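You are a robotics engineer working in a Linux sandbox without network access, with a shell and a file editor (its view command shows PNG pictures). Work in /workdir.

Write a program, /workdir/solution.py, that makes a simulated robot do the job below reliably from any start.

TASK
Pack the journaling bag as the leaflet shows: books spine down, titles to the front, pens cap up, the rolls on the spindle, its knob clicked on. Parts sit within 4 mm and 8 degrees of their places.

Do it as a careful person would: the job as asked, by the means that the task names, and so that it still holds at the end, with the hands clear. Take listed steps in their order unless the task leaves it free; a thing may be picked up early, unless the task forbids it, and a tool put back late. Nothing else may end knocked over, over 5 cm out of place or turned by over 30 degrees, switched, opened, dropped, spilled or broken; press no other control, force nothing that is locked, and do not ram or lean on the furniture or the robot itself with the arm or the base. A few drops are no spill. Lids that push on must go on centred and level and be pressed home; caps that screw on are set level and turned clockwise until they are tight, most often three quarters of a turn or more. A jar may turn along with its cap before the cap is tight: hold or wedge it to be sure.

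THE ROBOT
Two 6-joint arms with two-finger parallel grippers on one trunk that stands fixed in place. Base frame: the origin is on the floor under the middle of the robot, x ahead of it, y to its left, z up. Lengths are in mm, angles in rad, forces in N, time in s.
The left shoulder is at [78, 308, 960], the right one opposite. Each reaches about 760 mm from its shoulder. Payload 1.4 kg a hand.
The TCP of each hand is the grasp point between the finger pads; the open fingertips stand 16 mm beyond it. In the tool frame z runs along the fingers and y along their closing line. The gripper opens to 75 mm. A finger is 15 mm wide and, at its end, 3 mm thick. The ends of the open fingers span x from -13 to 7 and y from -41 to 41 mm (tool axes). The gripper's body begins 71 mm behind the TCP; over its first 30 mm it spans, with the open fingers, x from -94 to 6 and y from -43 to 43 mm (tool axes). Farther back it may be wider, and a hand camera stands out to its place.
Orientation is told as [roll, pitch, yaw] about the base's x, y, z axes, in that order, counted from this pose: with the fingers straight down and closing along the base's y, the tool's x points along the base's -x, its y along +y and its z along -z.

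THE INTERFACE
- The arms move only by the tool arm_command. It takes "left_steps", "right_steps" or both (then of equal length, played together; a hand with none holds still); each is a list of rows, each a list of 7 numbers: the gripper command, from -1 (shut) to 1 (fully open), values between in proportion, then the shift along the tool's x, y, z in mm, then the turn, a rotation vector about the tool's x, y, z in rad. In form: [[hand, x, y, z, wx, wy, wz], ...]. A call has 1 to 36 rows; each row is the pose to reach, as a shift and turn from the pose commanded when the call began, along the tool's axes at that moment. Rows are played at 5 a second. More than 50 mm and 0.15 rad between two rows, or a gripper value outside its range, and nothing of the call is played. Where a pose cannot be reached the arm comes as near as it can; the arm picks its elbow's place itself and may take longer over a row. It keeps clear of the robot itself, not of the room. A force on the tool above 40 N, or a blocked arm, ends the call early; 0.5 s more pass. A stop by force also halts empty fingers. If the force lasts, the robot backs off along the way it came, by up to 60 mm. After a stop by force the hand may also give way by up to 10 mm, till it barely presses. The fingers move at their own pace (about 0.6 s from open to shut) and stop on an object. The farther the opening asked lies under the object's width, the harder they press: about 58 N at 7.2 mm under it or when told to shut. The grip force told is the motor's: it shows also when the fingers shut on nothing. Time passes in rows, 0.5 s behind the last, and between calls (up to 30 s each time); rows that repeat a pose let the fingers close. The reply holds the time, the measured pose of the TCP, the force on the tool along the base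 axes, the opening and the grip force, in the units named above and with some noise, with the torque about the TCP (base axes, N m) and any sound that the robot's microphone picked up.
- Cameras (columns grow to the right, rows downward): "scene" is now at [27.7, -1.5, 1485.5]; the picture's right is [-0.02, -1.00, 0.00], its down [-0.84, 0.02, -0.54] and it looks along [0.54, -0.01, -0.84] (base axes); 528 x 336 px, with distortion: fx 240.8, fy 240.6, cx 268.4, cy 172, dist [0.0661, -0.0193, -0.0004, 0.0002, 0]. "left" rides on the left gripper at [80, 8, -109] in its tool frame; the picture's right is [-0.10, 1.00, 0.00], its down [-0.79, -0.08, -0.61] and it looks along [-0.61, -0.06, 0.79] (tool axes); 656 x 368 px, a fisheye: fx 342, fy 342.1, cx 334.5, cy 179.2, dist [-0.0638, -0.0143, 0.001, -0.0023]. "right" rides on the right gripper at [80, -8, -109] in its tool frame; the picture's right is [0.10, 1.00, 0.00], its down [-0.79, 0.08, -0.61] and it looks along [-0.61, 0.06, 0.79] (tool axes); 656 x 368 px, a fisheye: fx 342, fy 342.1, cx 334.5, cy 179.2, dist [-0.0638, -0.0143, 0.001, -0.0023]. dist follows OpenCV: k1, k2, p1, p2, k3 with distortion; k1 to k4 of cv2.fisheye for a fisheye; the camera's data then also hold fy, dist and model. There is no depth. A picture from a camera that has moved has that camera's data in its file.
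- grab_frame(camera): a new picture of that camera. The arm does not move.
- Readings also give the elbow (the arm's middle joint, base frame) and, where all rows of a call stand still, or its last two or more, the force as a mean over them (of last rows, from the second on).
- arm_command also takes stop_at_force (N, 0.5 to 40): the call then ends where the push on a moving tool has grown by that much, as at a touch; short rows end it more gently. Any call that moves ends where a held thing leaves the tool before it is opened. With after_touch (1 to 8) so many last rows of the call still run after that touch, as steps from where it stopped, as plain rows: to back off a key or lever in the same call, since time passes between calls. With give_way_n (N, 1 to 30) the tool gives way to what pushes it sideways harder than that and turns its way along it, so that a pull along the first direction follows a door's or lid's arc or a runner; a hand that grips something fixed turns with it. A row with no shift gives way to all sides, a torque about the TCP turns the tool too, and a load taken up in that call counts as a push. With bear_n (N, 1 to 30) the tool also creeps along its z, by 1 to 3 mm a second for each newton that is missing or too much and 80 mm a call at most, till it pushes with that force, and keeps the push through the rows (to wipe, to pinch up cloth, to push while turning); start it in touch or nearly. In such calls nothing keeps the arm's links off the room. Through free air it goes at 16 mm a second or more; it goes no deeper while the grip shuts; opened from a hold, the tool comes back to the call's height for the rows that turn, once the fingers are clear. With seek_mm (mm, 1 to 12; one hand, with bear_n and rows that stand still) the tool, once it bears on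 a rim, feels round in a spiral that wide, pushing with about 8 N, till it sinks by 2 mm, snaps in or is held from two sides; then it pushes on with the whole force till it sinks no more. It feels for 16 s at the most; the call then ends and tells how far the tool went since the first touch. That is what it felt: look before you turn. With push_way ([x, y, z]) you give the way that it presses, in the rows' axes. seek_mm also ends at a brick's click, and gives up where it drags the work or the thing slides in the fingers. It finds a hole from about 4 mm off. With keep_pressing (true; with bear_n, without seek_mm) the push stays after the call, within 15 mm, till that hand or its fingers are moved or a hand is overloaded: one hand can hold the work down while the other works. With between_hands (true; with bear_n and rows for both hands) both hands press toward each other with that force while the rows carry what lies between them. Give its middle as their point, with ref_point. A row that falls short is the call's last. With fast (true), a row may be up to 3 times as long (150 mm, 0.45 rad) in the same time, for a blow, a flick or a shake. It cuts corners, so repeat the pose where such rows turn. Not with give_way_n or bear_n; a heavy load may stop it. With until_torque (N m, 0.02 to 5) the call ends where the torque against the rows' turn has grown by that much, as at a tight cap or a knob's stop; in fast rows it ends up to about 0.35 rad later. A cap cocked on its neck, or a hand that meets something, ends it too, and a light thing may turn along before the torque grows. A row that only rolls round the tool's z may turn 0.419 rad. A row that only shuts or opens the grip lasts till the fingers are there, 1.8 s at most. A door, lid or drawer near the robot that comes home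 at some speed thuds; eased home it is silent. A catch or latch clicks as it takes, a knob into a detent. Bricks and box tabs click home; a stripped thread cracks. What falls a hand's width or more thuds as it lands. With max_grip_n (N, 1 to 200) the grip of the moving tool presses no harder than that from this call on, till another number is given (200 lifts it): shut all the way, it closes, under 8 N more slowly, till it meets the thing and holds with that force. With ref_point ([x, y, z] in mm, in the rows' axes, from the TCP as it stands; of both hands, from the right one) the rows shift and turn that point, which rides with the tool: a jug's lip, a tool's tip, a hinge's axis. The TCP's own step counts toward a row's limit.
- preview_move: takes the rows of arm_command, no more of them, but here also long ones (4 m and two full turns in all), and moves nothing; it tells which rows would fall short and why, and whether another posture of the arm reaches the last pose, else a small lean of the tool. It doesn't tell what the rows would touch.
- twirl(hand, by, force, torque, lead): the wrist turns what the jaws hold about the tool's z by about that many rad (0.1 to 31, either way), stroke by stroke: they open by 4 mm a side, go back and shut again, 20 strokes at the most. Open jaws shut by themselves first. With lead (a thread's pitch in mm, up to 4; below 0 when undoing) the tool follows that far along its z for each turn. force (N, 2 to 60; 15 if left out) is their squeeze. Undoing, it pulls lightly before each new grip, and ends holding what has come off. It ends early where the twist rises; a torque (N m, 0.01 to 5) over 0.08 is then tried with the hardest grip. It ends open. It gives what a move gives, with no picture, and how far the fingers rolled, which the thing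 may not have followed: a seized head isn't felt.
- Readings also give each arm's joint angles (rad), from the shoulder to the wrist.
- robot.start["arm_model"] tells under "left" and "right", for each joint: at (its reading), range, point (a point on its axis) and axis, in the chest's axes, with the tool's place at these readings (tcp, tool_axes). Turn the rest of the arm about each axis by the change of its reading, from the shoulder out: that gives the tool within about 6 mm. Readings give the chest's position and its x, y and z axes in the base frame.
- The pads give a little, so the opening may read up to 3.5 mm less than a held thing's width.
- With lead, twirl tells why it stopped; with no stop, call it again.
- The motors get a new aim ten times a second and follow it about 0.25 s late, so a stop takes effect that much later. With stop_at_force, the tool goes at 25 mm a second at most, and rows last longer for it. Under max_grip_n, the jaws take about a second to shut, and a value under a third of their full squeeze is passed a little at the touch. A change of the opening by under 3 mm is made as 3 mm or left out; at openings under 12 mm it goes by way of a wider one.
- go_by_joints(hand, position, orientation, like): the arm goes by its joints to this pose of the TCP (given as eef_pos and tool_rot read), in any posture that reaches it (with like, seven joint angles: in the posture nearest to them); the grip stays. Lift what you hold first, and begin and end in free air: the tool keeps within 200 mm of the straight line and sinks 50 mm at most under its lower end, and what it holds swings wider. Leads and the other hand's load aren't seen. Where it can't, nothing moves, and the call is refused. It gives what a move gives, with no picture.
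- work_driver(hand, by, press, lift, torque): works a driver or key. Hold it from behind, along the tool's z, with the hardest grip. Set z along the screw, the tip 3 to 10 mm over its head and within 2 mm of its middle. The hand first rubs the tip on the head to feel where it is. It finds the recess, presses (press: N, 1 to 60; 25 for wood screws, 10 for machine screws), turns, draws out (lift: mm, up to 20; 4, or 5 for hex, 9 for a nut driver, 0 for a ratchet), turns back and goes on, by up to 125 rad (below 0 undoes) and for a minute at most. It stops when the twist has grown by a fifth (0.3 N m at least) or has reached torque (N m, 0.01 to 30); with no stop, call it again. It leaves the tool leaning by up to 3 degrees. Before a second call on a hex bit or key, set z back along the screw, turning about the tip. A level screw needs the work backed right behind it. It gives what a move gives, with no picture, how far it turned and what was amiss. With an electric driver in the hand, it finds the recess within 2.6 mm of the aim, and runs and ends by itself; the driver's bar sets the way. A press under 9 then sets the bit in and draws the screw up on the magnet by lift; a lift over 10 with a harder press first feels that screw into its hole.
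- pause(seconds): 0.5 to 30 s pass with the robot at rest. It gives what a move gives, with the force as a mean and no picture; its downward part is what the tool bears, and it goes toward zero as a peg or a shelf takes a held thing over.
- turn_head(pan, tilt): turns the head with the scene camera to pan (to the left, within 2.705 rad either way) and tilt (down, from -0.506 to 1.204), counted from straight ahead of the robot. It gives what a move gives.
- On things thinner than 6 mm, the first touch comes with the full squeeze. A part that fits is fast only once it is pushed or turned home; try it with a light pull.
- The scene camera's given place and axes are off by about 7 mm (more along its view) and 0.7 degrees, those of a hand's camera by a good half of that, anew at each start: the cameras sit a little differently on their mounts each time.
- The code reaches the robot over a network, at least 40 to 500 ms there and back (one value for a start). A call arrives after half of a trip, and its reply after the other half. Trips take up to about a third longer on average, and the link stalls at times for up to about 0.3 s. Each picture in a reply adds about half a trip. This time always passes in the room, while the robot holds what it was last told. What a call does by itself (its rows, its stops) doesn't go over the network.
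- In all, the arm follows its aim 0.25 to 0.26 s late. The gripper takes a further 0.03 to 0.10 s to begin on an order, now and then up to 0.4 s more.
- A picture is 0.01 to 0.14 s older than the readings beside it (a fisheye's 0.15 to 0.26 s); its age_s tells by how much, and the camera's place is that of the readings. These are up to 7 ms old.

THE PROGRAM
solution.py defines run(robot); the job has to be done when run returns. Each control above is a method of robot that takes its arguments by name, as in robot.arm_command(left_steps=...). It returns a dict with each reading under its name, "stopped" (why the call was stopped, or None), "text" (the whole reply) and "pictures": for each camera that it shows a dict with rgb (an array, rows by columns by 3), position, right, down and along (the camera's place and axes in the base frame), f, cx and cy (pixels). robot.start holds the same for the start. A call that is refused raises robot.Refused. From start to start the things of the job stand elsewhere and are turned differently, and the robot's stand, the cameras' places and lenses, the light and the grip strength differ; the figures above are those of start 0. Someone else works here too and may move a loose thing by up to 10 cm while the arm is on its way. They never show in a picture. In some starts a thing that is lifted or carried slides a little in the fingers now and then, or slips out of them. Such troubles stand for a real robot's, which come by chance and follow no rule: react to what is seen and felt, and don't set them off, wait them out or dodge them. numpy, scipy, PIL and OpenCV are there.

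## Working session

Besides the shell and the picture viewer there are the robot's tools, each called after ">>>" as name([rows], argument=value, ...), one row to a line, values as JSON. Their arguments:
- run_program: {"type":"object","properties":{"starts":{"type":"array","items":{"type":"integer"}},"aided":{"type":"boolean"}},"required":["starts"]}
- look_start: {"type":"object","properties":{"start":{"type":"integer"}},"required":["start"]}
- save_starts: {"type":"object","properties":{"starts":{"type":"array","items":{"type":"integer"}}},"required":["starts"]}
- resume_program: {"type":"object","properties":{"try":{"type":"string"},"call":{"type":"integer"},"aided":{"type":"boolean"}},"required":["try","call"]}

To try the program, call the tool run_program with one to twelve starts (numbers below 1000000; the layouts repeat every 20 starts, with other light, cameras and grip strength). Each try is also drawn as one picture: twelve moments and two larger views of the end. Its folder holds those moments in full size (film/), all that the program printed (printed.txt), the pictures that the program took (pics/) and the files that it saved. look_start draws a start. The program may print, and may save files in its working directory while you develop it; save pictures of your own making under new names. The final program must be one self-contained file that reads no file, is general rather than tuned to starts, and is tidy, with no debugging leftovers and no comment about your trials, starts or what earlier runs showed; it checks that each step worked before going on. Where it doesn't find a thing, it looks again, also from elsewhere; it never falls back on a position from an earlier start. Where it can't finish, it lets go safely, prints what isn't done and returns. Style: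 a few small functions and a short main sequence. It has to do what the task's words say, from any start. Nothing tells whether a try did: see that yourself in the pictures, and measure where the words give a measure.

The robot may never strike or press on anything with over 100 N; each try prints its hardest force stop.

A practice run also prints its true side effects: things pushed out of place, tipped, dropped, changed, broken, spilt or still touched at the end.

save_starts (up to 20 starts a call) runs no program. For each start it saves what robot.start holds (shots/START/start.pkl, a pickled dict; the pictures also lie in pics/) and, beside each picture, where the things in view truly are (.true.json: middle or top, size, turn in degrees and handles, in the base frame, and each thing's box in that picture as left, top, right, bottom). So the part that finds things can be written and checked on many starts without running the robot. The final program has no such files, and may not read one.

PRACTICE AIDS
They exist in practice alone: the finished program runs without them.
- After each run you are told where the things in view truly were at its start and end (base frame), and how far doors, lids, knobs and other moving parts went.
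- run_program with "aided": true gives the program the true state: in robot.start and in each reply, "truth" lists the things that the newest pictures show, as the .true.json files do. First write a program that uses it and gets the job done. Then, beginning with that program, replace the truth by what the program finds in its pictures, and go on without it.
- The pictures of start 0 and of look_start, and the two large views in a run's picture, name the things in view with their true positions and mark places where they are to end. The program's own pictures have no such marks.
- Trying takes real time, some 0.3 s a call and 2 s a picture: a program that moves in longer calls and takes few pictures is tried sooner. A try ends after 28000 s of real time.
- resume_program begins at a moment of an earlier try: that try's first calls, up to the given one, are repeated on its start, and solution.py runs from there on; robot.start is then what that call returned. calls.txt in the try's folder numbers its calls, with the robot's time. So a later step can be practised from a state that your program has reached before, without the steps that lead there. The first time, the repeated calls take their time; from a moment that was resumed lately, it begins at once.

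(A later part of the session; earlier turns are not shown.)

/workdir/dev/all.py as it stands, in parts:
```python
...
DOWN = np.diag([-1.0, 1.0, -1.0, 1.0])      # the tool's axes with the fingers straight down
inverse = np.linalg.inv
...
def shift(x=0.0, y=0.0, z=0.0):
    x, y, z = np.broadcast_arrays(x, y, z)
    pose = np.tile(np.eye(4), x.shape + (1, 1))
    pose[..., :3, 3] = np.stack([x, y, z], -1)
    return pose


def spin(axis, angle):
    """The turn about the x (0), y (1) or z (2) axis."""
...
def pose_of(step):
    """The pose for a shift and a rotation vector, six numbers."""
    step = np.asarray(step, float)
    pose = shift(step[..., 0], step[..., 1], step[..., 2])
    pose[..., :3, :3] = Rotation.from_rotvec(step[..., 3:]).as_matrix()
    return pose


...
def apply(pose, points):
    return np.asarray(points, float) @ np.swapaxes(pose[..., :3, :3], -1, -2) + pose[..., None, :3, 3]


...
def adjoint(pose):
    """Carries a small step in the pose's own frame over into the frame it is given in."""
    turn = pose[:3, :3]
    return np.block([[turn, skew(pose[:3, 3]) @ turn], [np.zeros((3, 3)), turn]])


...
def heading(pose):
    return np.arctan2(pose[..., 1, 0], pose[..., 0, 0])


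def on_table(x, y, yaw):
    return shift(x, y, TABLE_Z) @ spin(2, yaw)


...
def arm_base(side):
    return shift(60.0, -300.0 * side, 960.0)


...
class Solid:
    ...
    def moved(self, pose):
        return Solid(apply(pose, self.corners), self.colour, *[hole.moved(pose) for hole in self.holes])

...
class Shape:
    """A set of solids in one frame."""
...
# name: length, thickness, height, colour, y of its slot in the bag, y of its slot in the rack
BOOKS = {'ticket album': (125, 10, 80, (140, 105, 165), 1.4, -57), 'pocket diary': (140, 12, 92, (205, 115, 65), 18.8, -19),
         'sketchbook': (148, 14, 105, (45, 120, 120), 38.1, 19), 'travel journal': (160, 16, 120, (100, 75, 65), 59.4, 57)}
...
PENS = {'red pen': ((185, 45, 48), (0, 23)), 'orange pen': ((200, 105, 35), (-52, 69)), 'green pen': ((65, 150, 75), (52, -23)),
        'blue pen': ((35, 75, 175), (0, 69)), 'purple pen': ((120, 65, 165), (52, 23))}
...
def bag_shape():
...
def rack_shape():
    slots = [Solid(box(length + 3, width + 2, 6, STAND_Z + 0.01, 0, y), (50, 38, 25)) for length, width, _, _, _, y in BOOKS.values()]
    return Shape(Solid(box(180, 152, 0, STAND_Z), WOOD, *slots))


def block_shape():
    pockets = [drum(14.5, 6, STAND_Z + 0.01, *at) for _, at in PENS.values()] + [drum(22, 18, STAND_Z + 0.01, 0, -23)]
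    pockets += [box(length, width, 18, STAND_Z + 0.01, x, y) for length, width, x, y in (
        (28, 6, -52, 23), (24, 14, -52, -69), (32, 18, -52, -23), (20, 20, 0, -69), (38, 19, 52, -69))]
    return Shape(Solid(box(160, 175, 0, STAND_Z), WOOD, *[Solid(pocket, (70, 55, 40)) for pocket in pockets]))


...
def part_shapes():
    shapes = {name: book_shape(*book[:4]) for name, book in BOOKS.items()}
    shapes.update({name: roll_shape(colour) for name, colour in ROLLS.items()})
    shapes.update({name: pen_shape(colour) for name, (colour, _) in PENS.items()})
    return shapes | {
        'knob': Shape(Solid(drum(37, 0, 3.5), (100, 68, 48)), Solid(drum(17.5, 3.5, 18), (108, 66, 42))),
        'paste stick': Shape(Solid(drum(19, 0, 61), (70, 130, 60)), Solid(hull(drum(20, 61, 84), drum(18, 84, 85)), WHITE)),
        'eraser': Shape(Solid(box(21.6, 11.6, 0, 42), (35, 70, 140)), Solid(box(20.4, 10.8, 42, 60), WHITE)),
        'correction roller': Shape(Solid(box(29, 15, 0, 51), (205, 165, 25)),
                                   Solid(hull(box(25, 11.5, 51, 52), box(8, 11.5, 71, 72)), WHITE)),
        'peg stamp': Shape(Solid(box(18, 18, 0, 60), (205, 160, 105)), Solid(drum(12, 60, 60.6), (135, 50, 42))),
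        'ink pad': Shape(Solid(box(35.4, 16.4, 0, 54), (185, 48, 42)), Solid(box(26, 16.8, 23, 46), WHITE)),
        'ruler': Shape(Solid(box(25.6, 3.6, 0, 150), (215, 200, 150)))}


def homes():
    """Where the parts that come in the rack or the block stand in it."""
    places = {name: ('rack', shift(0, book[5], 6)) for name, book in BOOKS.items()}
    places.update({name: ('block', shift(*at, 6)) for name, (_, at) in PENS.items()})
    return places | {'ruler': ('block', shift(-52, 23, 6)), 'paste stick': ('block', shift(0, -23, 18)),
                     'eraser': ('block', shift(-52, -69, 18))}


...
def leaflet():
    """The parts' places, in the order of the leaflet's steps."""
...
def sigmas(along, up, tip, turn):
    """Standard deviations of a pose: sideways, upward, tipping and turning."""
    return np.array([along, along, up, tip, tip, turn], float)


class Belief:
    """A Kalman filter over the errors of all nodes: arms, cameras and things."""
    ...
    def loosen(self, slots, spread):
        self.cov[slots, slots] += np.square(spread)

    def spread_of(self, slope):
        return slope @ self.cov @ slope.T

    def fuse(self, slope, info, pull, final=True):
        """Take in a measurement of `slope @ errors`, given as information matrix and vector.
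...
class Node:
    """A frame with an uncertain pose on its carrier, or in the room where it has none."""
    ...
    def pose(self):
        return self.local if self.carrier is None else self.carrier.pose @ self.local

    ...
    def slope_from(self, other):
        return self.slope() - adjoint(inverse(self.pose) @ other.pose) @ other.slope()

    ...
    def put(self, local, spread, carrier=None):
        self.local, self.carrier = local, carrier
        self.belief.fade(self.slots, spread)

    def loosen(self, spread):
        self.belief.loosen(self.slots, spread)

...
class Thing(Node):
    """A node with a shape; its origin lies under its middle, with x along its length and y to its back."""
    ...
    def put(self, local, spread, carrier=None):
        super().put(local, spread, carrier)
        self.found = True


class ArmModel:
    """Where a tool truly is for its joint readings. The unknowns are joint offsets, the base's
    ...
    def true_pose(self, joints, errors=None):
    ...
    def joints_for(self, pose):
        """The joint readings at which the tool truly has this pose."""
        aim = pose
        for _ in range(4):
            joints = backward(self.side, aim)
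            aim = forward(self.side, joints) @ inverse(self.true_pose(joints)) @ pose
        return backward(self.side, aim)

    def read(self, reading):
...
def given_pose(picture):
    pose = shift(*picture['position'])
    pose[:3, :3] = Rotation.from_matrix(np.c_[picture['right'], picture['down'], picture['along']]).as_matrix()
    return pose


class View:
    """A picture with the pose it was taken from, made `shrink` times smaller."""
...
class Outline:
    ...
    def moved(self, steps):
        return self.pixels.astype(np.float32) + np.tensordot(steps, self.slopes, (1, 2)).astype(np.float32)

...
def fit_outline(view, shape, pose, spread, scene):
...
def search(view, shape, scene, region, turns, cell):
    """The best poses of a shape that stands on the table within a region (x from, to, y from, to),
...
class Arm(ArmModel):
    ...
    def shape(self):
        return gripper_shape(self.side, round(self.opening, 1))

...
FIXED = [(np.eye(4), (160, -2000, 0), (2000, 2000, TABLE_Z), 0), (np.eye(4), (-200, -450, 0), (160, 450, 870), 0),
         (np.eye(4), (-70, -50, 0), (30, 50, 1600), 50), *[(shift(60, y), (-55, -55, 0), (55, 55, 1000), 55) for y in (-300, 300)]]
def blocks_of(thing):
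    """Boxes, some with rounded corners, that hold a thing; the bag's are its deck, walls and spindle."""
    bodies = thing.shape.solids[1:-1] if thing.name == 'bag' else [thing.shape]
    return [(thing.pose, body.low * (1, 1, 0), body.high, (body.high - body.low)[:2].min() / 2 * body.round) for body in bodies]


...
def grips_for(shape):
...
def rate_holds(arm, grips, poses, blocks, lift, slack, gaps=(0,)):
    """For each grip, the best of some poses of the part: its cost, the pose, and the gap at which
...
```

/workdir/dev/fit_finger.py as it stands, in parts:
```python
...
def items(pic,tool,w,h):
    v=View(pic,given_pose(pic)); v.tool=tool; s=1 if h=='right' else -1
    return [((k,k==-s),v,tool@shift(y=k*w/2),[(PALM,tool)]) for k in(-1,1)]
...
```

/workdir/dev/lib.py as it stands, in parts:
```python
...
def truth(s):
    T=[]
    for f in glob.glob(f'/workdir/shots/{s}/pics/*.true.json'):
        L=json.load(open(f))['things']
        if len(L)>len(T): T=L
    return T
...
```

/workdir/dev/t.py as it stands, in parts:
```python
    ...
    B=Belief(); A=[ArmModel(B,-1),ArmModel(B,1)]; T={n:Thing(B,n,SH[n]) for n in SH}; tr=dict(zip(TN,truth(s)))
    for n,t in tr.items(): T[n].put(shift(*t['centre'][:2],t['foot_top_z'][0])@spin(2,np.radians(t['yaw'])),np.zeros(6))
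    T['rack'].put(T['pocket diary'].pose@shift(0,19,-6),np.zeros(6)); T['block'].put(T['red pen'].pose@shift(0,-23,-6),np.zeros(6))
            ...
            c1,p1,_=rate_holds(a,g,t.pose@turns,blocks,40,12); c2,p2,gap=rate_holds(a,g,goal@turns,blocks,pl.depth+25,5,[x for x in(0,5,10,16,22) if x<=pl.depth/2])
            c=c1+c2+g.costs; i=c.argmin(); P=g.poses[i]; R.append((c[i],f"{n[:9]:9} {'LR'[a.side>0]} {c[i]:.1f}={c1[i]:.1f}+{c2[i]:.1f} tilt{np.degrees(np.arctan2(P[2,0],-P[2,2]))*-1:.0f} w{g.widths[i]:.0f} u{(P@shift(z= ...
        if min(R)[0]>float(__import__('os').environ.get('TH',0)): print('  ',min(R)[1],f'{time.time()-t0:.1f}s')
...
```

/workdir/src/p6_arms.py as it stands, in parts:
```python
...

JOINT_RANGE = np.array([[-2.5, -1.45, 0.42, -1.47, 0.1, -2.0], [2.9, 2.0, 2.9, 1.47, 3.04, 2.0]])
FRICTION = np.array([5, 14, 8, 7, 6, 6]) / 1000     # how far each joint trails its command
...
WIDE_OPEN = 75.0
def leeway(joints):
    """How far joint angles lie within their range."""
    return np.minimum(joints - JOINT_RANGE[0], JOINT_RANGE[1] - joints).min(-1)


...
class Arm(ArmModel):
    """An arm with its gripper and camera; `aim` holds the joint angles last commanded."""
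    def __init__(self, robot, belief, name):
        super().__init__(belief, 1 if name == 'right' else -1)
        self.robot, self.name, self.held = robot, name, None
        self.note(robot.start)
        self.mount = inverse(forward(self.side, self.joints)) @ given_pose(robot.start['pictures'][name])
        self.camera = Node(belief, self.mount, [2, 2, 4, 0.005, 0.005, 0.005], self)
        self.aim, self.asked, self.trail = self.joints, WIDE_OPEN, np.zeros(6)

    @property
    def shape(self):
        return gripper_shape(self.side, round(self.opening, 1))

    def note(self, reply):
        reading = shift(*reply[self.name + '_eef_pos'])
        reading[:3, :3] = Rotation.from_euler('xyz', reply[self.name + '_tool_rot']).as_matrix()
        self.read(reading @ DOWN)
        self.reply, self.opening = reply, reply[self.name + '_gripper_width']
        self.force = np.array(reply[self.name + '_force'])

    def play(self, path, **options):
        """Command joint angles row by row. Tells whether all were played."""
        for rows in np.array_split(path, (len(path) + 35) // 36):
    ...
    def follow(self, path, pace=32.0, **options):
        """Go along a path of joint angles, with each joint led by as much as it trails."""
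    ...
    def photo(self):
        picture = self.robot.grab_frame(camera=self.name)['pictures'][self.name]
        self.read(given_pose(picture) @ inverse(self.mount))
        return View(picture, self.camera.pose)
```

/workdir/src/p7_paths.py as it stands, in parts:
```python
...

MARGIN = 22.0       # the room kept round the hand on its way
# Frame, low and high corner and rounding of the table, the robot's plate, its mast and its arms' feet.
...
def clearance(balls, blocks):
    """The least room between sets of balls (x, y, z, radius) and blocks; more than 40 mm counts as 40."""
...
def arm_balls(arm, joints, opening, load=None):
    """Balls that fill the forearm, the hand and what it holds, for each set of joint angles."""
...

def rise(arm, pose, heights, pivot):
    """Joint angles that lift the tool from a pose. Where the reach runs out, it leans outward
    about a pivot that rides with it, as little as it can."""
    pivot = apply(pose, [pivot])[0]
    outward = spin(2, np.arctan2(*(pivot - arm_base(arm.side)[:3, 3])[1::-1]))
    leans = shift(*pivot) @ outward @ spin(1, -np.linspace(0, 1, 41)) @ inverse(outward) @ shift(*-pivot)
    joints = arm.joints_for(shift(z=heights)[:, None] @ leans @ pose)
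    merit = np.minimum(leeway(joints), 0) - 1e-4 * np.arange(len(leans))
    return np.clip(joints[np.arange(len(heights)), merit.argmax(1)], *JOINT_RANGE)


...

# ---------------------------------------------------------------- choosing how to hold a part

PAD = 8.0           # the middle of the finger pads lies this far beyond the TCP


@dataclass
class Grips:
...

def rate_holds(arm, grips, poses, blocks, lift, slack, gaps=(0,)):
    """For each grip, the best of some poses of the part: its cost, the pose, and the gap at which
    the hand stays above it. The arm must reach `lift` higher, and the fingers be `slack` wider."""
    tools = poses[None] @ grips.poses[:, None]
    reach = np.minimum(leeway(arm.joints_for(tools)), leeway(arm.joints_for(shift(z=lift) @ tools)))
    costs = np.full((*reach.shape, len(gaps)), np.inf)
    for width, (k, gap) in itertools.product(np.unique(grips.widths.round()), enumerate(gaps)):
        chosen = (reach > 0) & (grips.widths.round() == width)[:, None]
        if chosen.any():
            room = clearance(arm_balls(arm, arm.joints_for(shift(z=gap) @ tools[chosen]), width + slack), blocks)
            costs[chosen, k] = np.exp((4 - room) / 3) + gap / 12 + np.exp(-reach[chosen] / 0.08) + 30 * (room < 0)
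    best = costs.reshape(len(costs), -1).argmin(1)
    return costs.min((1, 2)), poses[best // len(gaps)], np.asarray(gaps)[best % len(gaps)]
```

```bash
cd /workdir/dev; export OMP_NUM_THREADS=1 OPENBLAS_NUM_THREADS=1; cat > t2.py <<'E'
from lib import *
TN=['bag',*BOOKS,*PENS,'ruler','paste stick','eraser','correction roller','peg stamp','ink pad']
SH={'bag':bag_shape(),'rack':rack_shape(),'block':block_shape()}|part_shapes()
PL=leaflet()
def desc(g,i,t):
    P=g.poses[i]; return f"t{np.degrees(np.arctan2(P[0,2],-P[2,2])):.0f}/{'+-'[int(P[1,1]<0)]} u{(P@shift(z=8))[0,3]:.0f} d{t.shape.high[2]-(P@shift(z=8))[2,3]:.0f}"
for s in map(int,sys.argv[1:]):
    B=Belief(); A=[ArmModel(B,-1),ArmModel(B,1)]; T={n:Thing(B,n,SH[n]) for n in SH}; tr=dict(zip(TN,truth(s)))
    for n,t in tr.items(): T[n].put(shift(*t['centre'][:2],t['foot_top_z'][0])@spin(2,np.radians(t['yaw'])),np.zeros(6))
    T['rack'].put(T['pocket diary'].pose@shift(0,19,-6),np.zeros(6)); T['block'].put(T['red pen'].pose@shift(0,-23,-6),np.zeros(6))
    print('layout',s); out=[]
    for n in BOOKS:
        t=T[n]; pl=PL[n]
        blocks=[b for u in T.values() if u.found and u is not t for b in blocks_of(u)]+FIXED[1:]
        g=grips_for(t.shape); turns=spin(2,np.arange(pl.turns)*2*np.pi/pl.turns); goal=T['bag'].pose@pl.pose; R=[]
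        for a in A if n[0] in 'st' and n[1]!='i' else ():
            c1,p1,_=rate_holds(a,g,t.pose@turns,blocks,36,10); c2,p2,gap=rate_holds(a,g,goal@turns,blocks,pl.depth+8,5,[x for x in(0,5,10,16,22) if x<=pl.depth/2])
            for w,c in(('pick',c1),('place',c2),('both',c1+c2)):
                print(' ',n[:6],'LR'[a.side>0],w,(c<8).sum(),' | '.join(f'{c[i]:.1f} '+desc(g,i,t) for i in np.argsort(c+g.costs)[:4] if c[i]<1e3))
        t.put(goal,np.zeros(6))
E
python t2.py 0 1 15 18
```

```text
layout 0
  sketch L pick 97 1.3 t30/+ u0 d14 | 0.9 t30/+ u0 d9 | 1.7 t7/- u0 d14 | 1.6 t7/- u-30 d14
  sketch L place 0 
  sketch L both 0 
  sketch R pick 6 1.2 t-45/- u30 d9 | 1.1 t-45/- u60 d14 | 0.8 t-45/- u60 d9 | 1.8 t-38/- u60 d14
  sketch R place 46 1.6 t-38/+ u0 d9 | 2.2 t-30/+ u0 d14 | 2.0 t-38/+ u0 d14 | 1.9 t-30/+ u0 d9
  sketch R both 1 5.8 t-45/- u30 d14 | 49.5 t-45/- u30 d22 | 72.7 t-38/- u60 d35 | 75.8 t-45/- u60 d22
  travel L pick 0 
  travel L place 16 1.1 t75/+ u-33 d9 | 1.5 t75/+ u-33 d14 | 2.1 t75/+ u-33 d22 | 1.5 t82/+ u-33 d9
  travel L both 0 
  travel R pick 0 282.3 t-53/- u66 d9
  travel R place 0 132.1 t-53/+ u33 d50
  travel R both 0 
layout 1
  sketch L pick 146 1.1 t0/- u0 d14 | 0.7 t0/- u0 d9 | 0.7 t15/+ u0 d9 | 1.2 t7/+ u0 d14
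  sketch L place 13 1.8 t38/- u0 d9 | 2.2 t38/- u0 d14 | 2.2 t38/- u-30 d9 | 2.2 t30/- u-60 d14
  sketch L both 1 7.4 t30/- u-60 d22 | 38.1 t38/- u-30 d9 | 47.7 t38/- u-30 d14 | 55.5 t30/- u-30 d22
  sketch R pick 0 
  sketch R place 43 2.4 t-30/+ u30 d14 | 1.9 t-38/+ u30 d9 | 2.2 t-30/+ u30 d9 | 2.3 t-38/+ u30 d14
  sketch R both 0 
  travel L pick 0 
  travel L place 37 1.2 t68/+ u0 d9 | 2.2 t53/- u-33 d14 | 1.9 t53/- u-33 d9 | 1.2 t68/+ u-33 d9
  travel L both 0 
  travel R pick 0 
  travel R place 29 2.2 t-45/+ u33 d14 | 2.2 t-45/+ u33 d9 | 1.9 t-60/- u33 d14 | 2.0 t-53/+ u33 d9
  travel R both 0 
layout 15
  sketch L pick 175 0.5 t0/+ u0 d9 | 0.9 t0/+ u0 d14 | 1.0 t0/- u0 d14 | 0.6 t-7/- u0 d9
  sketch L place 51 1.4 t-38/- u0 d9 | 1.9 t-38/- u0 d14 | 1.5 t-30/- u30 d9 | 1.9 t-30/- u30 d14
  sketch L both 12 3.0 t-38/- u0 d9 | 3.0 t-30/- u30 d9 | 2.9 t-38/- u-30 d9 | 3.7 t-30/- u30 d14
  sketch R pick 0 67.3 t-68/- u60 d9 | 226.6 t-68/- u60 d14
  sketch R place 58 1.5 t-30/- u0 d9 | 1.9 t-30/- u0 d14 | 1.4 t-38/- u0 d9 | 1.4 t-30/- u30 d9
  sketch R both 0 70.0 t-68/- u60 d9 | 229.9 t-68/- u60 d14
  travel L pick 1 0.9 t-7/+ u-66 d50
  travel L place 48 1.2 t-45/- u0 d9 | 1.6 t-45/- u0 d14 | 1.2 t-38/- u33 d9 | 1.6 t-38/- u33 d14
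  travel L both 0 
  travel R pick 0 
  travel R place 70 1.3 t-30/- u0 d9 | 1.7 t-30/- u0 d14 | 1.2 t-38/- u0 d9 | 1.6 t-38/- u0 d14
  travel R both 0 
layout 18
  sketch L pick 221 0.7 t0/- u0 d14 | 0.7 t0/+ u0 d14 | 0.4 t0/- u0 d9 | 0.4 t0/+ u0 d9
  sketch L place 42 1.5 t38/+ u-30 d9 | 1.9 t38/+ u-30 d14 | 2.0 t23/- u-30 d9 | 2.2 t15/- u-30 d9
  sketch L both 20 3.4 t15/- u-30 d9 | 2.6 t15/- u-60 d9 | 3.0 t38/+ u-30 d9 | 4.0 t38/+ u0 d14
  sketch R pick 3 0.9 t-45/- u60 d14 | 0.8 t-45/- u60 d9 | 2.8 t-45/- u60 d22 | 34.4 t-53/- u60 d9
  sketch R place 85 1.5 t-38/- u0 d9 | 1.9 t-38/- u0 d14 | 1.9 t-15/+ u30 d9 | 1.8 t-23/+ u30 d9
  sketch R both 1 5.7 t-45/- u60 d9 | 39.0 t-53/- u30 d9 | 41.1 t-45/- u60 d14 | 57.4 t-45/- u60 d22
  travel L pick 132 0.2 t0/- u0 d50 | 0.2 t7/- u0 d50 | 0.2 t7/+ u0 d50 | 0.2 t0/+ u0 d50
  travel L place 87 1.7 t30/- u-33 d9 | 2.1 t30/- u-33 d14 | 1.2 t53/+ u0 d9 | 1.6 t53/+ u0 d14
  travel L both 0 
  travel R pick 0 152.3 t-53/- u66 d9 | 496.9 t-53/- u66 d14
  travel R place 65 1.8 t-30/+ u0 d9 | 2.1 t-30/+ u0 d14 | 1.5 t-30/+ u33 d9 | 1.9 t-30/+ u33 d14
  travel R both 0 191.6 t-53/- u66 d9 | 545.3 t-53/- u66 d14
```

```bash
cd /workdir/dev; export OMP_NUM_THREADS=1 OPENBLAS_NUM_THREADS=1; sed -i 's/-1.47, 0.1, -2.0\], \[2.9, 2.0, 2.9, 1.47/-1.5, 0.1, -2.0], [2.9, 2.0, 2.9, 1.5/' ../src/p6_arms.py; sed -i 's/turns=spin(2,np.arange(pl.turns)\*2\*np.pi\/pl.turns)/turns=spin(0,np.array([0,.035,.07]))/; s/blocks,36,10)/blocks,15,10)/; s/blocks,pl.depth+8,5/blocks,pl.depth-5,5/' t2.py; python t2.py 0 1 7 15 18 | grep -v ' 0 $'
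```

```text
layout 0
  sketch L pick 408 0.1 t0/- u0 d14 | 0.1 t7/+ u0 d14 | 0.1 t7/- u0 d14 | 0.1 t15/+ u0 d14
  sketch L place 0 260.3 t53/+ u-60 d9 | 261.2 t53/+ u-30 d9
  sketch L both 0 260.4 t53/+ u-60 d9 | 261.4 t53/+ u-30 d9
  sketch R pick 22 0.2 t-38/- u30 d14 | 0.3 t-38/- u30 d22 | 0.1 t-38/- u30 d9 | 0.2 t-45/- u0 d9
  sketch R place 126 1.6 t-15/+ u0 d9 | 2.0 t-15/+ u0 d14 | 1.6 t-23/+ u0 d9 | 2.0 t-23/+ u0 d14
  sketch R both 17 1.6 t-45/- u0 d9 | 1.6 t-38/- u30 d9 | 2.1 t-38/- u30 d14 | 1.6 t-45/- u30 d9
  travel L pick 197 0.1 t15/- u0 d22 | 0.1 t23/- u0 d14 | 0.1 t15/- u0 d35 | 0.2 t15/- u0 d14
  travel L place 23 1.5 t68/+ u0 d9 | 1.3 t68/+ u-33 d9 | 1.6 t68/+ u-33 d14 | 1.1 t75/+ u-33 d9
  travel L both 5 1.5 t68/+ u0 d9 | 1.9 t68/+ u-33 d14 | 1.5 t68/+ u-33 d9 | 2.5 t68/+ u-33 d22
  travel R pick 2 0.4 t-45/- u66 d9 | 1.8 t-45/- u66 d14 | 55.1 t-45/- u66 d22 | 201.5 t-53/- u66 d9
  travel R place 77 1.7 t-30/+ u0 d9 | 2.0 t-30/+ u0 d14 | 1.5 t-38/+ u0 d9 | 1.9 t-38/+ u0 d14
  travel R both 2 2.6 t-45/- u66 d9 | 4.0 t-45/- u66 d14 | 58.0 t-45/- u66 d22 | 203.8 t-53/- u66 d9
layout 1
  sketch L pick 485 0.1 t0/- u0 d14 | 0.1 t0/+ u0 d14 | 0.1 t7/+ u0 d14 | 0.1 t-7/- u0 d14
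  sketch L place 57 1.9 t23/- u0 d9 | 1.8 t30/- u0 d9 | 1.7 t23/- u-30 d9 | 2.4 t23/- u0 d14
  sketch L both 52 1.9 t23/- u-30 d9 | 2.5 t15/- u-30 d14 | 2.4 t23/- u0 d9 | 1.7 t38/+ u-30 d9
  sketch R place 76 1.5 t-45/- u0 d9 | 2.0 t-45/- u0 d14 | 2.0 t-23/+ u30 d9 | 1.6 t-38/- u30 d9
  travel L pick 324 0.1 t7/- u0 d14 | 0.1 t7/- u0 d22 | 0.1 t0/- u0 d22 | 0.2 t0/- u0 d14
  travel L place 80 1.7 t38/- u0 d9 | 2.2 t38/- u0 d14 | 1.5 t38/- u-33 d9 | 2.1 t45/- u0 d14
  travel L both 11 1.9 t38/- u0 d9 | 2.3 t38/- u0 d14 | 2.4 t45/- u0 d14 | 2.2 t45/- u0 d9
  travel R pick 0 728.9 t-75/- u66 d14 | 729.1 t-75/- u66 d9
  travel R place 63 2.2 t-30/+ u33 d14 | 1.9 t-30/+ u33 d9 | 2.1 t-38/+ u33 d14 | 1.8 t-38/+ u33 d9
  travel R both 0 731.5 t-75/- u66 d14 | 731.2 t-75/- u66 d9
layout 7
  sketch L pick 375 0.1 t15/+ u0 d14 | 0.2 t7/- u0 d14 | 0.2 t0/- u0 d14 | 0.1 t23/+ u0 d14
  sketch L place 55 1.6 t45/+ u0 d9 | 2.0 t45/+ u0 d14 | 1.5 t45/+ u-30 d9 | 1.5 t53/+ u0 d9
  sketch L both 53 1.7 t45/+ u0 d9 | 2.2 t45/+ u0 d14 | 1.6 t45/+ u-30 d9 | 1.6 t53/+ u0 d9
  sketch R pick 10 0.6 t-45/- u30 d14 | 0.9 t-45/- u30 d22 | 0.6 t-45/- u30 d9 | 0.1 t-45/- u60 d14
  sketch R place 224 1.9 t0/+ u0 d14 | 1.5 t-7/- u0 d9 | 1.9 t-7/+ u0 d14 | 1.5 t-7/+ u0 d9
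  sketch R both 5 2.1 t-45/- u30 d9 | 2.4 t-45/- u30 d14 | 3.7 t-45/- u30 d22 | 4.7 t-53/- u30 d9
  travel L pick 206 0.1 t23/- u0 d14 | 0.1 t23/- u0 d22 | 0.0 t23/- u0 d35 | 0.0 t30/- u0 d14
  travel L place 44 1.8 t53/+ u0 d14 | 1.5 t53/+ u0 d9 | 1.2 t60/+ u0 d9 | 1.6 t60/+ u0 d14
  travel L both 38 1.8 t53/+ u0 d14 | 1.5 t53/+ u0 d9 | 1.2 t60/+ u0 d9 | 1.6 t60/+ u0 d14
  travel R pick 41 0.3 t-60/- u33 d35 | 0.2 t-60/- u33 d50 | 0.4 t-60/- u33 d22 | 0.0 t-68/- u33 d14
  travel R place 200 1.8 t-7/+ u0 d14 | 1.8 t0/+ u0 d14 | 1.4 t0/+ u0 d9 | 1.4 t-7/+ u0 d9
  travel R both 5 2.2 t-60/- u33 d14 | 1.9 t-60/- u33 d9 | 2.7 t-60/- u33 d22 | 3.3 t-68/- u33 d9
layout 15
  sketch L pick 490 0.0 t0/+ u0 d14 | 0.0 t0/- u0 d14 | 0.1 t-7/- u0 d14 | 0.1 t7/+ u0 d14
  sketch L place 63 1.5 t-30/- u0 d9 | 2.0 t-30/- u0 d14 | 1.5 t-23/- u30 d9 | 1.4 t-38/- u0 d9
  sketch L both 49 1.6 t-30/- u0 d9 | 2.0 t-30/- u0 d14 | 1.5 t-23/- u30 d9 | 1.5 t-38/- u0 d9
  sketch R pick 0 62.6 t-68/- u60 d9 | 201.7 t-68/- u60 d14 | 358.4 t-60/- u60 d35
  sketch R place 60 1.5 t-30/- u0 d9 | 1.9 t-30/- u0 d14 | 1.5 t-23/- u30 d9 | 1.9 t-23/- u30 d14
  sketch R both 0 65.2 t-68/- u60 d9 | 205.1 t-68/- u60 d14 | 396.4 t-60/- u60 d35
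  travel L pick 385 0.1 t0/+ u0 d14 | 0.1 t0/- u0 d14 | 0.1 t-7/+ u0 d14 | 0.1 t0/+ u0 d22
  travel L place 61 1.7 t-38/- u0 d14 | 1.4 t-38/- u0 d9 | 1.2 t-45/- u0 d9 | 1.7 t-30/- u33 d14
  travel L both 24 2.0 t-38/- u0 d14 | 1.7 t-38/- u0 d9 | 2.1 t-30/- u33 d14 | 1.9 t-30/- u33 d9
  travel R pick 0 262.9 t-75/- u66 d9 | 598.4 t-75/- u66 d14
  travel R place 70 1.2 t-30/- u0 d9 | 1.6 t-30/- u0 d14 | 1.2 t-23/- u33 d9 | 1.6 t-23/- u33 d14
  travel R both 0 265.0 t-75/- u66 d9 | 600.9 t-75/- u66 d14
layout 18
  sketch L pick 504 0.0 t0/- u0 d14 | 0.0 t0/+ u0 d14 | 0.0 t7/+ u0 d14 | 0.0 t-7/- u0 d14
  sketch L place 65 1.6 t30/+ u0 d9 | 2.0 t30/+ u0 d14 | 1.5 t38/+ u0 d9 | 1.5 t30/+ u-30 d9
  sketch L both 65 1.6 t30/+ u0 d9 | 2.1 t30/+ u0 d14 | 1.6 t38/+ u0 d9 | 1.6 t30/+ u-30 d9
  sketch R pick 13 0.2 t-45/- u30 d14 | 0.1 t-45/- u30 d9 | 0.6 t-45/- u30 d22 | 0.2 t-38/- u60 d14
  sketch R place 115 1.5 t-30/- u0 d9 | 2.0 t-30/- u0 d14 | 1.5 t-23/- u30 d9 | 1.5 t-38/- u0 d9
  sketch R both 9 1.6 t-45/- u30 d9 | 2.1 t-45/- u30 d14 | 1.7 t-38/- u60 d9 | 2.1 t-38/- u60 d14
  travel L pick 458 0.0 t0/- u0 d14 | 0.0 t0/+ u0 d14 | 0.0 t7/- u0 d14 | 0.0 t7/+ u0 d14
  travel L place 119 1.7 t45/+ u0 d14 | 1.4 t45/+ u0 d9 | 2.1 t38/+ u0 d14 | 1.8 t38/+ u-33 d14
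  travel L both 53 2.2 t38/+ u0 d14 | 1.9 t45/+ u0 d14 | 2.3 t23/- u-33 d14 | 1.7 t45/+ u0 d9
  travel R pick 2 0.5 t-45/- u66 d14 | 0.2 t-45/- u66 d9 | 34.5 t-45/- u66 d22 | 47.9 t-53/- u66 d9
  travel R place 107 1.8 t-38/- u0 d14 | 1.5 t-23/+ u33 d9 | 1.5 t-38/- u0 d9 | 1.9 t-23/+ u33 d14
  travel R both 2 1.8 t-45/- u66 d9 | 2.6 t-45/- u66 d14 | 37.6 t-45/- u66 d22 | 87.2 t-53/- u66 d9
```

```bash
cd /workdir/src; python - <<'E'
p=open('p7_paths.py').read()
a=p.index('def rise(arm')
b=p.index('# ---------------------------------------------------------------- choosing how')
p=p[:a]+'''def reach_for(arm, poses, pivot, leans):
    """Joint angles for tool poses, and how far each had to lean. Where the reach runs out, the tool
    leans outward about a pivot that rides with it, by the first of the leans that will do."""
    pivots = np.einsum('...ij,...j', poses[..., :3, :3], pivot) + poses[..., :3, 3]
    outward = shift(*pivots.T) @ spin(2, np.arctan2(*(pivots - arm_base(arm.side)[:3, 3]).T[1::-1]))
    joints, leant = np.full((len(poses), 6), 9.0), np.zeros(len(poses))
    for lean in leans:
        short = np.flatnonzero(leeway(joints) < 0)
        if len(short):
            tried = arm.joints_for(outward[short] @ spin(1, -lean) @ inverse(outward[short]) @ poses[short])
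            better = leeway(tried) > leeway(joints[short]) - 1e-9
            joints[short[better]], leant[short[better]] = tried[better], lean
    return joints, leant


def column(arm, pose, heights):
    """Joint angles for the tool at some heights above a pose; it leans about the foot of what it holds."""
    pivot = (0, 0, PAD) if arm.held is None else arm.held.local[:3, 3]
    joints, _ = reach_for(arm, shift(z=np.array(heights, float)) @ pose, pivot, np.linspace(0, 1, 30) ** 2)
    return np.clip(joints, *JOINT_RANGE)


def route(arm, goal, blocks):
    """A path of joint angles up as far as needed, across, and down toward a tool pose for as long
    as there is room all round."""
    heights = np.arange(0, 300, 10.0)
    ends = [column(arm, pose, heights) for pose in (arm.meant, goal)]
    rooms = [clearance(arm_balls(arm, end, arm.asked, arm.held), blocks) for end in ends]
    free = [np.flatnonzero(room >= min(MARGIN, room.max())) for room in rooms]
    best = -np.inf, None
    for up, down in sorted(itertools.product(*[np.r_[levels[::3], levels[-1]] for levels in free]), key=sum):
        across = np.linspace(ends[0][up], ends[1][down], int(np.abs(ends[0][up] - ends[1][down]).max() / 0.04) + 2)
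        room = clearance(arm_balls(arm, across, arm.asked, arm.held), blocks).min()
        if room > best[0]:
            best = room, np.vstack([ends[0][:up], across, ends[1][free[1][0]:down][::-1]])
        if room >= MARGIN:
            break
    return best[1]


def vantage(arm, target, distance, blocks, used=()):
    """A tool pose that points at a target from a distance, if possible from above and unlike those used."""
    slants = np.radians([0, 12, 24, 36, 48, 60])[:, None, None]
    ways, rolls = np.radians(np.arange(0, 360, 30))[:, None], np.radians(np.arange(0, 360, 20))
    poses = (shift(*target) @ spin(2, ways) @ spin(1, slants) @ spin(2, rolls) @ DOWN @ shift(z=-distance)).reshape(-1, 4, 4)
    joints = arm.joints_for(poses)
    poses, joints = poses[leeway(joints) > 0.03], joints[leeway(joints) > 0.03]
    if not len(poses):
        return None
    eyes = apply(poses, [arm.mount[:3, 3]])[:, 0]
    sights = np.linspace(target, eyes, 30, axis=1)[:, 3:]
    costs = 4 * (1 + poses[:, 2, 2]) + 0.1 * joints[:, 5] ** 2
    costs += np.maximum(MARGIN + 5 - clearance(arm_balls(arm, joints, WIDE_OPEN), blocks), 0)
    costs += 1.5 * (clearance(np.pad(sights, ((0, 0), (0, 0), (0, 1))), blocks[1:]) < 3)
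    for pose in used:
        costs += 2 * np.exp(-np.square(eyes - apply(pose, [arm.mount[:3, 3]])).sum(1) / 130 ** 2)
    return poses[costs.argmin()] if costs.min() < 12 else None


'''+p[b:]
p=p.replace('''PAD = 8.0           # the middle of the finger pads lies this far beyond the TCP


@dataclass''','@dataclass')
p=p.replace('''MARGIN = 22.0 ''','''PAD = 8.0           # the middle of the finger pads lies this far beyond the TCP
MARGIN = 22.0 ''')
a=p.index('def rate_holds')
p=p[:a]+'''def rate_holds(arm, grips, poses, blocks, depth, slack, gaps=None):
    """For each grip: what it costs to hold a part at the best of some poses, `depth` down in a hole,
    with the fingers `slack` wider; that pose; and the gap by which the hand has to stay above it.
    With gaps the part is set down, without it is picked up."""
    tools = (poses[None] @ grips.poses[:, None]).reshape(-1, 4, 4)
    feet, widths = np.repeat(inverse(grips.poses)[:, :3, 3], len(poses), 0), np.repeat(grips.widths.round(), len(poses))
    leans = np.array([0, 0.025, 0.05, 0.075]) * (3 if gaps is None and depth == 0 else 1)
    pivots, gaps = (np.array([0, 0, PAD]), [0]) if gaps is None else (feet, gaps)
    above, _ = reach_for(arm, shift(z=depth + 10.0) @ tools, feet, [0, leans[-1] + 0.04])
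    costs = np.full((len(tools), len(gaps)), np.inf)
    for k, gap in enumerate(gaps):
        joints, lean = reach_for(arm, shift(z=gap) @ tools, pivots, leans)
        for width in np.unique(widths):
            able = (leeway(joints) >= 0) & (leeway(above) >= 0) & (widths == width)
            room = clearance(arm_balls(arm, joints[able], width + slack), blocks) if able.any() else 0
            costs[able, k] = (np.exp((4 - room) / 3) + 30 * (room < 0) + gap / 12 + 2.5 * lean[able] / leans[-1]
                              + np.exp(-leeway(joints[able]) / 0.08))
    costs = costs.reshape(len(grips.poses), -1)
    return costs.min(1), poses[costs.argmin(1) // len(gaps)], np.array(gaps)[costs.argmin(1) % len(gaps)]
'''
open('p7_paths.py','w').write(p)
p=open('p6_arms.py').read()
p=p.replace('''    def note(self, reply):''','''    @property
    def meant(self):
        """The pose that the tool is meant to have."""
        return self.true_pose(self.aim - self.trail)

    def note(self, reply):''')
open('p6_arms.py','w').write(p)
E
cat > p8_room.py <<'E'


# ---------------------------------------------------------------- finding and following the things

CARRIERS = ('bag', 'rack', 'block')
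WORK_AREA = (200, 800, -600, 600)
SURE = 0.3          # an outline counts as found when this share of it shows


class Room:
    """The robot and what it knows of the things before it."""

    def __init__(self, robot):
        self.robot, self.belief = robot, Belief()
        self.arms = [Arm(robot, self.belief, name) for name in ('left', 'right')]
        shapes = {'bag': bag_shape(), 'rack': rack_shape(), 'block': block_shape()} | part_shapes()
        self.things = {name: Thing(self.belief, name, shape) for name, shape in shapes.items()}
        self.bag, self.floor = self.things['bag'], 960.0
        self.head = Node(self.belief, np.eye(4), np.zeros(6))

    def known(self, without=None):
        return [thing for thing in self.things.values() if thing.found and thing is not without]

    def scene(self, without=None):
        return [(body.shape, body.pose) for body in self.arms + self.known(without)]

    def blocks(self, without=None):
        """All that a hand has to keep clear of."""
        standing = [thing for thing in self.known(without) if thing.carrier not in self.arms]
        unknown = [(np.eye(4), (160, -2000, 0), (2000, 2000, self.floor - MARGIN), 0)]
        return FIXED + unknown + [block for thing in standing for block in blocks_of(thing)]

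    def go(self, arm, goal):
        """Bring a tool to a pose, or as near above it as there is room, with the other arm out of the way."""
        for other in self.arms:
            if other is not arm:
                self.park(other)
        return arm.follow(route(arm, goal, self.blocks()))

    def park(self, arm):
        rest = shift(190, -510 * arm.side, 1030) @ spin(2, -arm.side) @ DOWN
        if np.linalg.norm(arm.pose[:3, 3] - rest[:3, 3]) > 60:
            arm.follow(route(arm, rest, self.blocks()))

    def head_view(self):
        for arm in self.arms:
            self.park(arm)
        self.robot.turn_head(pan=0.0, tilt=1.0)
        picture = self.robot.grab_frame(camera='scene')['pictures']['scene']
        self.head.put(given_pose(picture), [5, 5, 7, 0.01, 0.01, 0.01])
        return View(picture, self.head.pose)

    def fit(self, view, camera, thing, extra=np.zeros(6)):
        view.pose = camera.pose
        spread = self.belief.spread_of(thing.slope_from(camera)) + np.diag(np.square(extra))
        return fit_outline(view, thing.shape, thing.pose, spread, self.scene(thing))

    def track(self, view, camera, thing, doubt):
        """Bring a thing's pose up to date from a view; it may have shifted by `doubt`. Gives the fit."""
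        fit = self.fit(view, camera, thing)
        if fit.length < 60:
            return fit
        if fit.quality < 0.55:
            other = self.fit(view, camera, thing, doubt)
            if other.quality > max(SURE, 1.25 * fit.quality) and other.length > 60:
                thing.loosen(doubt)
                fit = other
        if fit.quality > SURE and np.abs(fit.step * (1, 1, 1, 100, 100, 100)).max() > 3:
            self.belief.fuse(thing.slope_from(camera), fit.info, fit.pull, final=False)
            fit = self.fit(view, camera, thing)
        if fit.quality > SURE:
            self.belief.fuse(thing.slope_from(camera), fit.info, fit.pull)
        return fit

    def look(self, arm, *parts):
        """Take a picture with a hand's camera and follow the carriers and some parts in it."""
        view = arm.photo()
        things = [self.things[name] for name in CARRIERS] + list(parts)
        return {thing.name: self.track(view, arm.camera, thing, self.doubt(thing)) for thing in things if thing.found}

    def doubt(self, thing):
        """How far a thing may have been nudged, or have slid in the fingers."""
        if thing.carrier in self.arms:
            return np.array([5, 0.3, 8, 0.005, 0.12, 0.003])
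        if thing.carrier is None:
            return sigmas(5, 0, 0, 0 if thing.shape.round else 10 / thing.shape.radius ** 1.1)
        return sigmas(1, 3, 0.03, 0)

    def find_carriers(self):
        """Find the bag, the rack and the block from the head, and with them the parts that they hold."""
        view = self.head_view()
        coarse, spread = View(view.picture, view.pose, 2), sigmas(12, 7, 0.012, 0.1)
        for name in CARRIERS:
            carrier, parts = self.things[name], {part: at for part, (home, at) in homes().items() if home == name}
            shape = Shape(*carrier.shape.solids, *[solid.moved(at) for part, at in parts.items() for solid in self.things[part].shape.solids])
            guesses = search(coarse, shape, self.scene(), WORK_AREA, np.radians(np.arange(0, 360, 12)), 300)[:30]
            fit, pose = max(((fit_outline(view, shape, pose, np.diag(spread ** 2), self.scene()), pose) for _, pose in guesses),
                            key=lambda entry: entry[0].quality)
            pose = pose @ pose_of(fit.step)
            carrier.put(on_table(*pose[:2, 3], heading(pose)), sigmas(15, 0.3, 0.002, 0.05))
            for part, at in parts.items():
                self.things[part].put(at, sigmas(0.7, 0.3, 0.025, 0 if self.things[part].shape.round else 0.01), carrier)
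            self.track(view, self.head, carrier, np.zeros(6))

    def calibrate(self, arm):
        """Learn the errors of an arm and its camera from views of the fingers and the carriers."""
        used = []
        for name in ('bag', 'bag', 'rack' if arm.side < 0 else 'block', 'bag'):
            used.append(vantage(arm, self.things[name].pose[:3, 3] + (0, 0, 50), 210, self.blocks(), used))
            self.go(arm, used[-1])
            view = arm.photo()
            if len(used) == 1:
                slope = -adjoint(arm.camera.local) @ arm.camera.slope_from(arm)
                fit = fit_outline(view, arm.shape, arm.pose, self.belief.spread_of(slope), [])
                if fit.quality > SURE:
                    self.belief.fuse(slope, fit.info, fit.pull)
            for name in CARRIERS:
                self.track(view, arm.camera, self.things[name], np.zeros(6))
E
cat > p9_job.py <<'E'


def run(robot):
    pass
E
cd ../dev; cat > hook.py <<'E'


# ================================================================ development hook
import pickle, time, traceback, sys, os
np.set_printoptions(suppress=True, linewidth=170, precision=1)
LOG = []
def say(*a): print(f'[{len(LOG)}]', *a, flush=True)
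class Spy:
    def __init__(s, robot): s.r, s.start, s.Refused = robot, robot.start, robot.Refused
    def __getattr__(s, name):
        if name.startswith('__'): raise AttributeError(name)
        def call(**kw):
            r = getattr(s.r, name)(**kw)
            slim = dict(r)
            if 'pictures' in r: slim['pictures'] = {k: {**p, 'rgb': cv2.imencode('.png', np.asarray(p['rgb']))[1]} for k, p in r['pictures'].items()}
            LOG.append((name, kw, slim)); s.last = r
            if r.get('stopped'): say('STOPPED', r['stopped'])
            return r
        return call
    def __reduce__(s): return (int, (0,))
def wrap(owner, name, after):
    old = getattr(owner, name) if not isinstance(owner, dict) else owner[name]
    def new(*a, **k):
        r = old(*a, **k); after(r, *a, **k); return r
    setattr(owner, name, new) if not isinstance(owner, dict) else owner.__setitem__(name, new)
SHOTS = []
def after_track(fit, room, view, camera, thing, doubt):
    if not SHOTS or SHOTS[-1]['call'] != len(LOG): SHOTS.append(dict(call=len(LOG), fits={}))
    s = SHOTS[-1]; s['fits'][thing.name] = (fit.quality, fit.length, fit.step)
    s['camera'] = camera.pose; s['poses'] = {t.name: t.pose for t in room.known()}; s['arms'] = [(a.side, a.opening, a.pose) for a in room.arms]
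wrap(Room, 'track', after_track)
def fits(): return ' '.join(f"{n[:6]}:{q:.2f}/{l:.0f}/{np.linalg.norm(st[:3]):.1f}" for n, (q, l, st) in SHOTS[-1]['fits'].items() if l > 60 or n not in CARRIERS)
wrap(Room, 'look', lambda r, room, arm, *p: say('look', arm.name[0], fits()))
def checkpoint(room, tag): pickle.dump((room, LOG[:], SHOTS[:]), open(f'ck_{tag}_{len(LOG)}.pkl', 'wb')) if 0 else pickle.dump(room, open(f'ck_{tag}_{len(LOG)}.pkl', 'wb'))
_run = run
def run(robot):
    spy = Spy(robot); t0 = time.time()
    try: globals().get('experiment', _run)(spy)
    except BaseException: traceback.print_exc(file=sys.stdout)
    say(f'end real {time.time() - t0:.0f}s cpu {time.process_time():.0f}s')
    if not getattr(robot, 'offline', 0): pickle.dump(dict(start=robot.start, log=LOG, shots=SHOTS), open('log.pkl', 'wb'))
E
cat > build.sh <<'E'
#!/bin/bash
# build.sh [experiment.py] : dev build of solution.py
cd /workdir; cat src/p[0-9]*.py dev/hook.py ${1:+dev/$1} > solution.py; python -c "compile(open('solution.py').read(),'s','exec')"
E
chmod +x build.sh; cat > e1.py <<'E'

def experiment(robot):
    room = Room(robot); room.find_carriers(); say('head', fits())
    for n in CARRIERS: say(n, room.things[n].pose[:3, 3], np.degrees(heading(room.things[n].pose)))
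    for arm in room.arms:
        room.calibrate(arm)
        for s in SHOTS[-4:]: say(arm.name, {n: (round(q, 2), round(l), round(np.linalg.norm(st[:3]), 1)) for n, (q, l, st) in s['fits'].items()})
    for n in CARRIERS: say(n, room.things[n].pose[:3, 3], np.degrees(heading(room.things[n].pose)))
    print(os.getcwd(), os.path.exists('/workdir/dev/lib.py'), __name__, os.cpu_count())
    checkpoint(room, 'cal')
E
./build.sh e1.py
```

```text
(no output)
```

>>> run_program(starts=[13])

```text
start 13: the program ran to its end; ended at 74 s after 22 calls; force stops 0; side effects: none; picture: runs/009_start13/film.png
truly, at the start (base frame, mm): journaling bag middle [465.0, -49.0, 805.0], turned -97.0 degrees; ticket album middle [353.0, 205.0, 796.0], turned -88.0 degrees; pocket diary middle [391.0, 207.0, 802.0], turned -88.0 degrees; sketchbook middle [429.0, 208.0, 808.0], turned -88.0 degrees; travel journal middle [467.0, 209.0, 816.0], turned -88.0 degrees; felt pen middle [453.0, -322.0, 823.0], turned -87.0 degrees; felt pen middle [496.0, -267.0, 823.0], turned -87.0 degrees; felt pen middle [411.0, -377.0, 823.0], turned -87.0 degrees; felt pen middle [499.0, -319.0, 823.0], turned -87.0 degrees; felt pen middle [456.0, -374.0, 823.0], turned -87.0 degrees; short ruler middle [454.0, -270.0, 831.0], turned -87.0 degrees; paste stick middle [407.0, -325.0, 810.0], turned -87.0 degrees; sleeved eraser middle [358.0, -276.0, 798.0], turned -87.0 degrees; correction roller middle [291.0, -153.0, 786.0], turned -30.0 degrees; peg stamp middle [295.0, -6.0, 780.0], turned -155.0 degrees; small ink pad middle [293.0, -314.0, 777.0], turned 65.0 degrees
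truly, at the end (base frame, mm): journaling bag middle [465.0, -49.0, 805.0], turned -97.0 degrees; ticket album middle [353.0, 205.0, 796.0], turned -88.0 degrees; pocket diary middle [391.0, 207.0, 802.0], turned -88.0 degrees; sketchbook middle [429.0, 208.0, 808.0], turned -88.0 degrees; travel journal middle [467.0, 209.0, 816.0], turned -88.0 degrees; felt pen middle [453.0, -322.0, 823.0], turned -87.0 degrees; felt pen middle [496.0, -267.0, 823.0], turned -87.0 degrees; felt pen middle [411.0, -377.0, 823.0], turned -87.0 degrees; felt pen middle [499.0, -319.0, 823.0], turned -87.0 degrees; felt pen middle [456.0, -374.0, 823.0], turned -87.0 degrees; short ruler middle [454.0, -270.0, 831.0], turned -87.0 degrees; paste stick middle [407.0, -325.0, 810.0], turned -87.0 degrees; sleeved eraser middle [358.0, -276.0, 798.0], turned -87.0 degrees; correction roller middle [291.0, -153.0, 786.0], turned -30.0 degrees; peg stamp middle [295.0, -6.0, 780.0], turned -155.0 degrees; small ink pad middle [293.0, -314.0, 777.0], turned 65.0 degrees
[4] head bag:0.54/819/1.1 rack:0.36/162/2.7 block:0.45/261/3.3
[4] bag [446.  -40.8 750.1] -97.35300809015712
[4] rack [393.1 216.7 750. ] -89.62002567660718
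[4] block [ 411.  -314.1  750. ] -86.69465762424436
[13] left {'bag': (np.float64(0.41), 2228, np.float64(5.7)), 'rack': (np.float64(0.44), 91, np.float64(3.2)), 'block': (np.float64(0.23), 289, np.float64(2.0))}
[13] left {'bag': (np.float64(0.49), 3541, np.float64(0.5)), 'rack': (np.float64(0.11), 91, np.float64(0.4)), 'block': (np.float64(0.42), 458, np.float64(1.4))}
[13] left {'bag': (np.float64(0.46), 1907, np.float64(3.7)), 'rack': (np.float64(0.19), 310, np.float64(3.0)), 'block': (np.float64(0.48), 203, np.float64(1.9))}
[13] left {'bag': (np.float64(0.45), 2072, np.float64(2.1)), 'rack': (0.0, 0, np.float64(0.0)), 'block': (np.float64(0.42), 262, np.float64(2.3))}
[22] right {'bag': (np.float64(0.51), 3123, np.float64(0.6)), 'rack': (np.float64(0.23), 452, np.float64(2.3)), 'block': (0.0, 0, np.float64(0.0))}
[22] right {'bag': (np.float64(0.51), 2293, np.float64(2.6)), 'rack': (np.float64(0.2), 250, np.float64(0.7)), 'block': (0.0, 0, np.float64(0.0))}
[22] right {'bag': (np.float64(0.46), 1848, np.float64(0.4)), 'rack': (np.float64(0.22), 156, np.float64(0.9)), 'block': (np.float64(0.43), 448, np.float64(1.1))}
[22] right {'bag': (np.float64(0.56), 3044, np.float64(0.8)), 'rack': (np.float64(0.16), 26, np.float64(0.2)), 'block': (np.float64(0.35), 496, np.float64(1.4))}
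[22] bag [452.4 -52.4 750.4] -97.99336490937179
[22] rack [404.8 205.6 749.8] -88.90452527295304
[22] block [ 415.2 -325.3  749.8] -87.43746037739176
/workdir/runs/009_start13 True <run_path> 2
Traceback (most recent call last):
  File "solution.py", line 1176, in run
    try: globals().get('experiment', _run)(spy)
         ~~~~~~~~~~~~~~~~~~~~~~~~~~~~~~~~~^^^^^
  File "solution.py", line 1189, in experiment
    checkpoint(room, 'cal')
    ~~~~~~~~~~^^^^^^^^^^^^^
  File "solution.py", line 1172, in checkpoint
    def checkpoint(room, tag): pickle.dump((room, LOG[:], SHOTS[:]), open(f'ck_{tag}_{len(LOG)}.pkl', 'wb')) if 0 else pickle.dump(room, open(f'ck_{tag}_{len(LOG)}.pkl', 'wb'))
                                                                                                                       ~~~~~~~~~~~^^^^^^^^^^^^^^^^^^^^^^^^^^^^^^^^^^^^^^^^^^^^^^
_pickle.PicklingError: Can't pickle <class '<run_path>.Room'>: import of module '<run_path>' failed
[22] end real 110s cpu 16s
```

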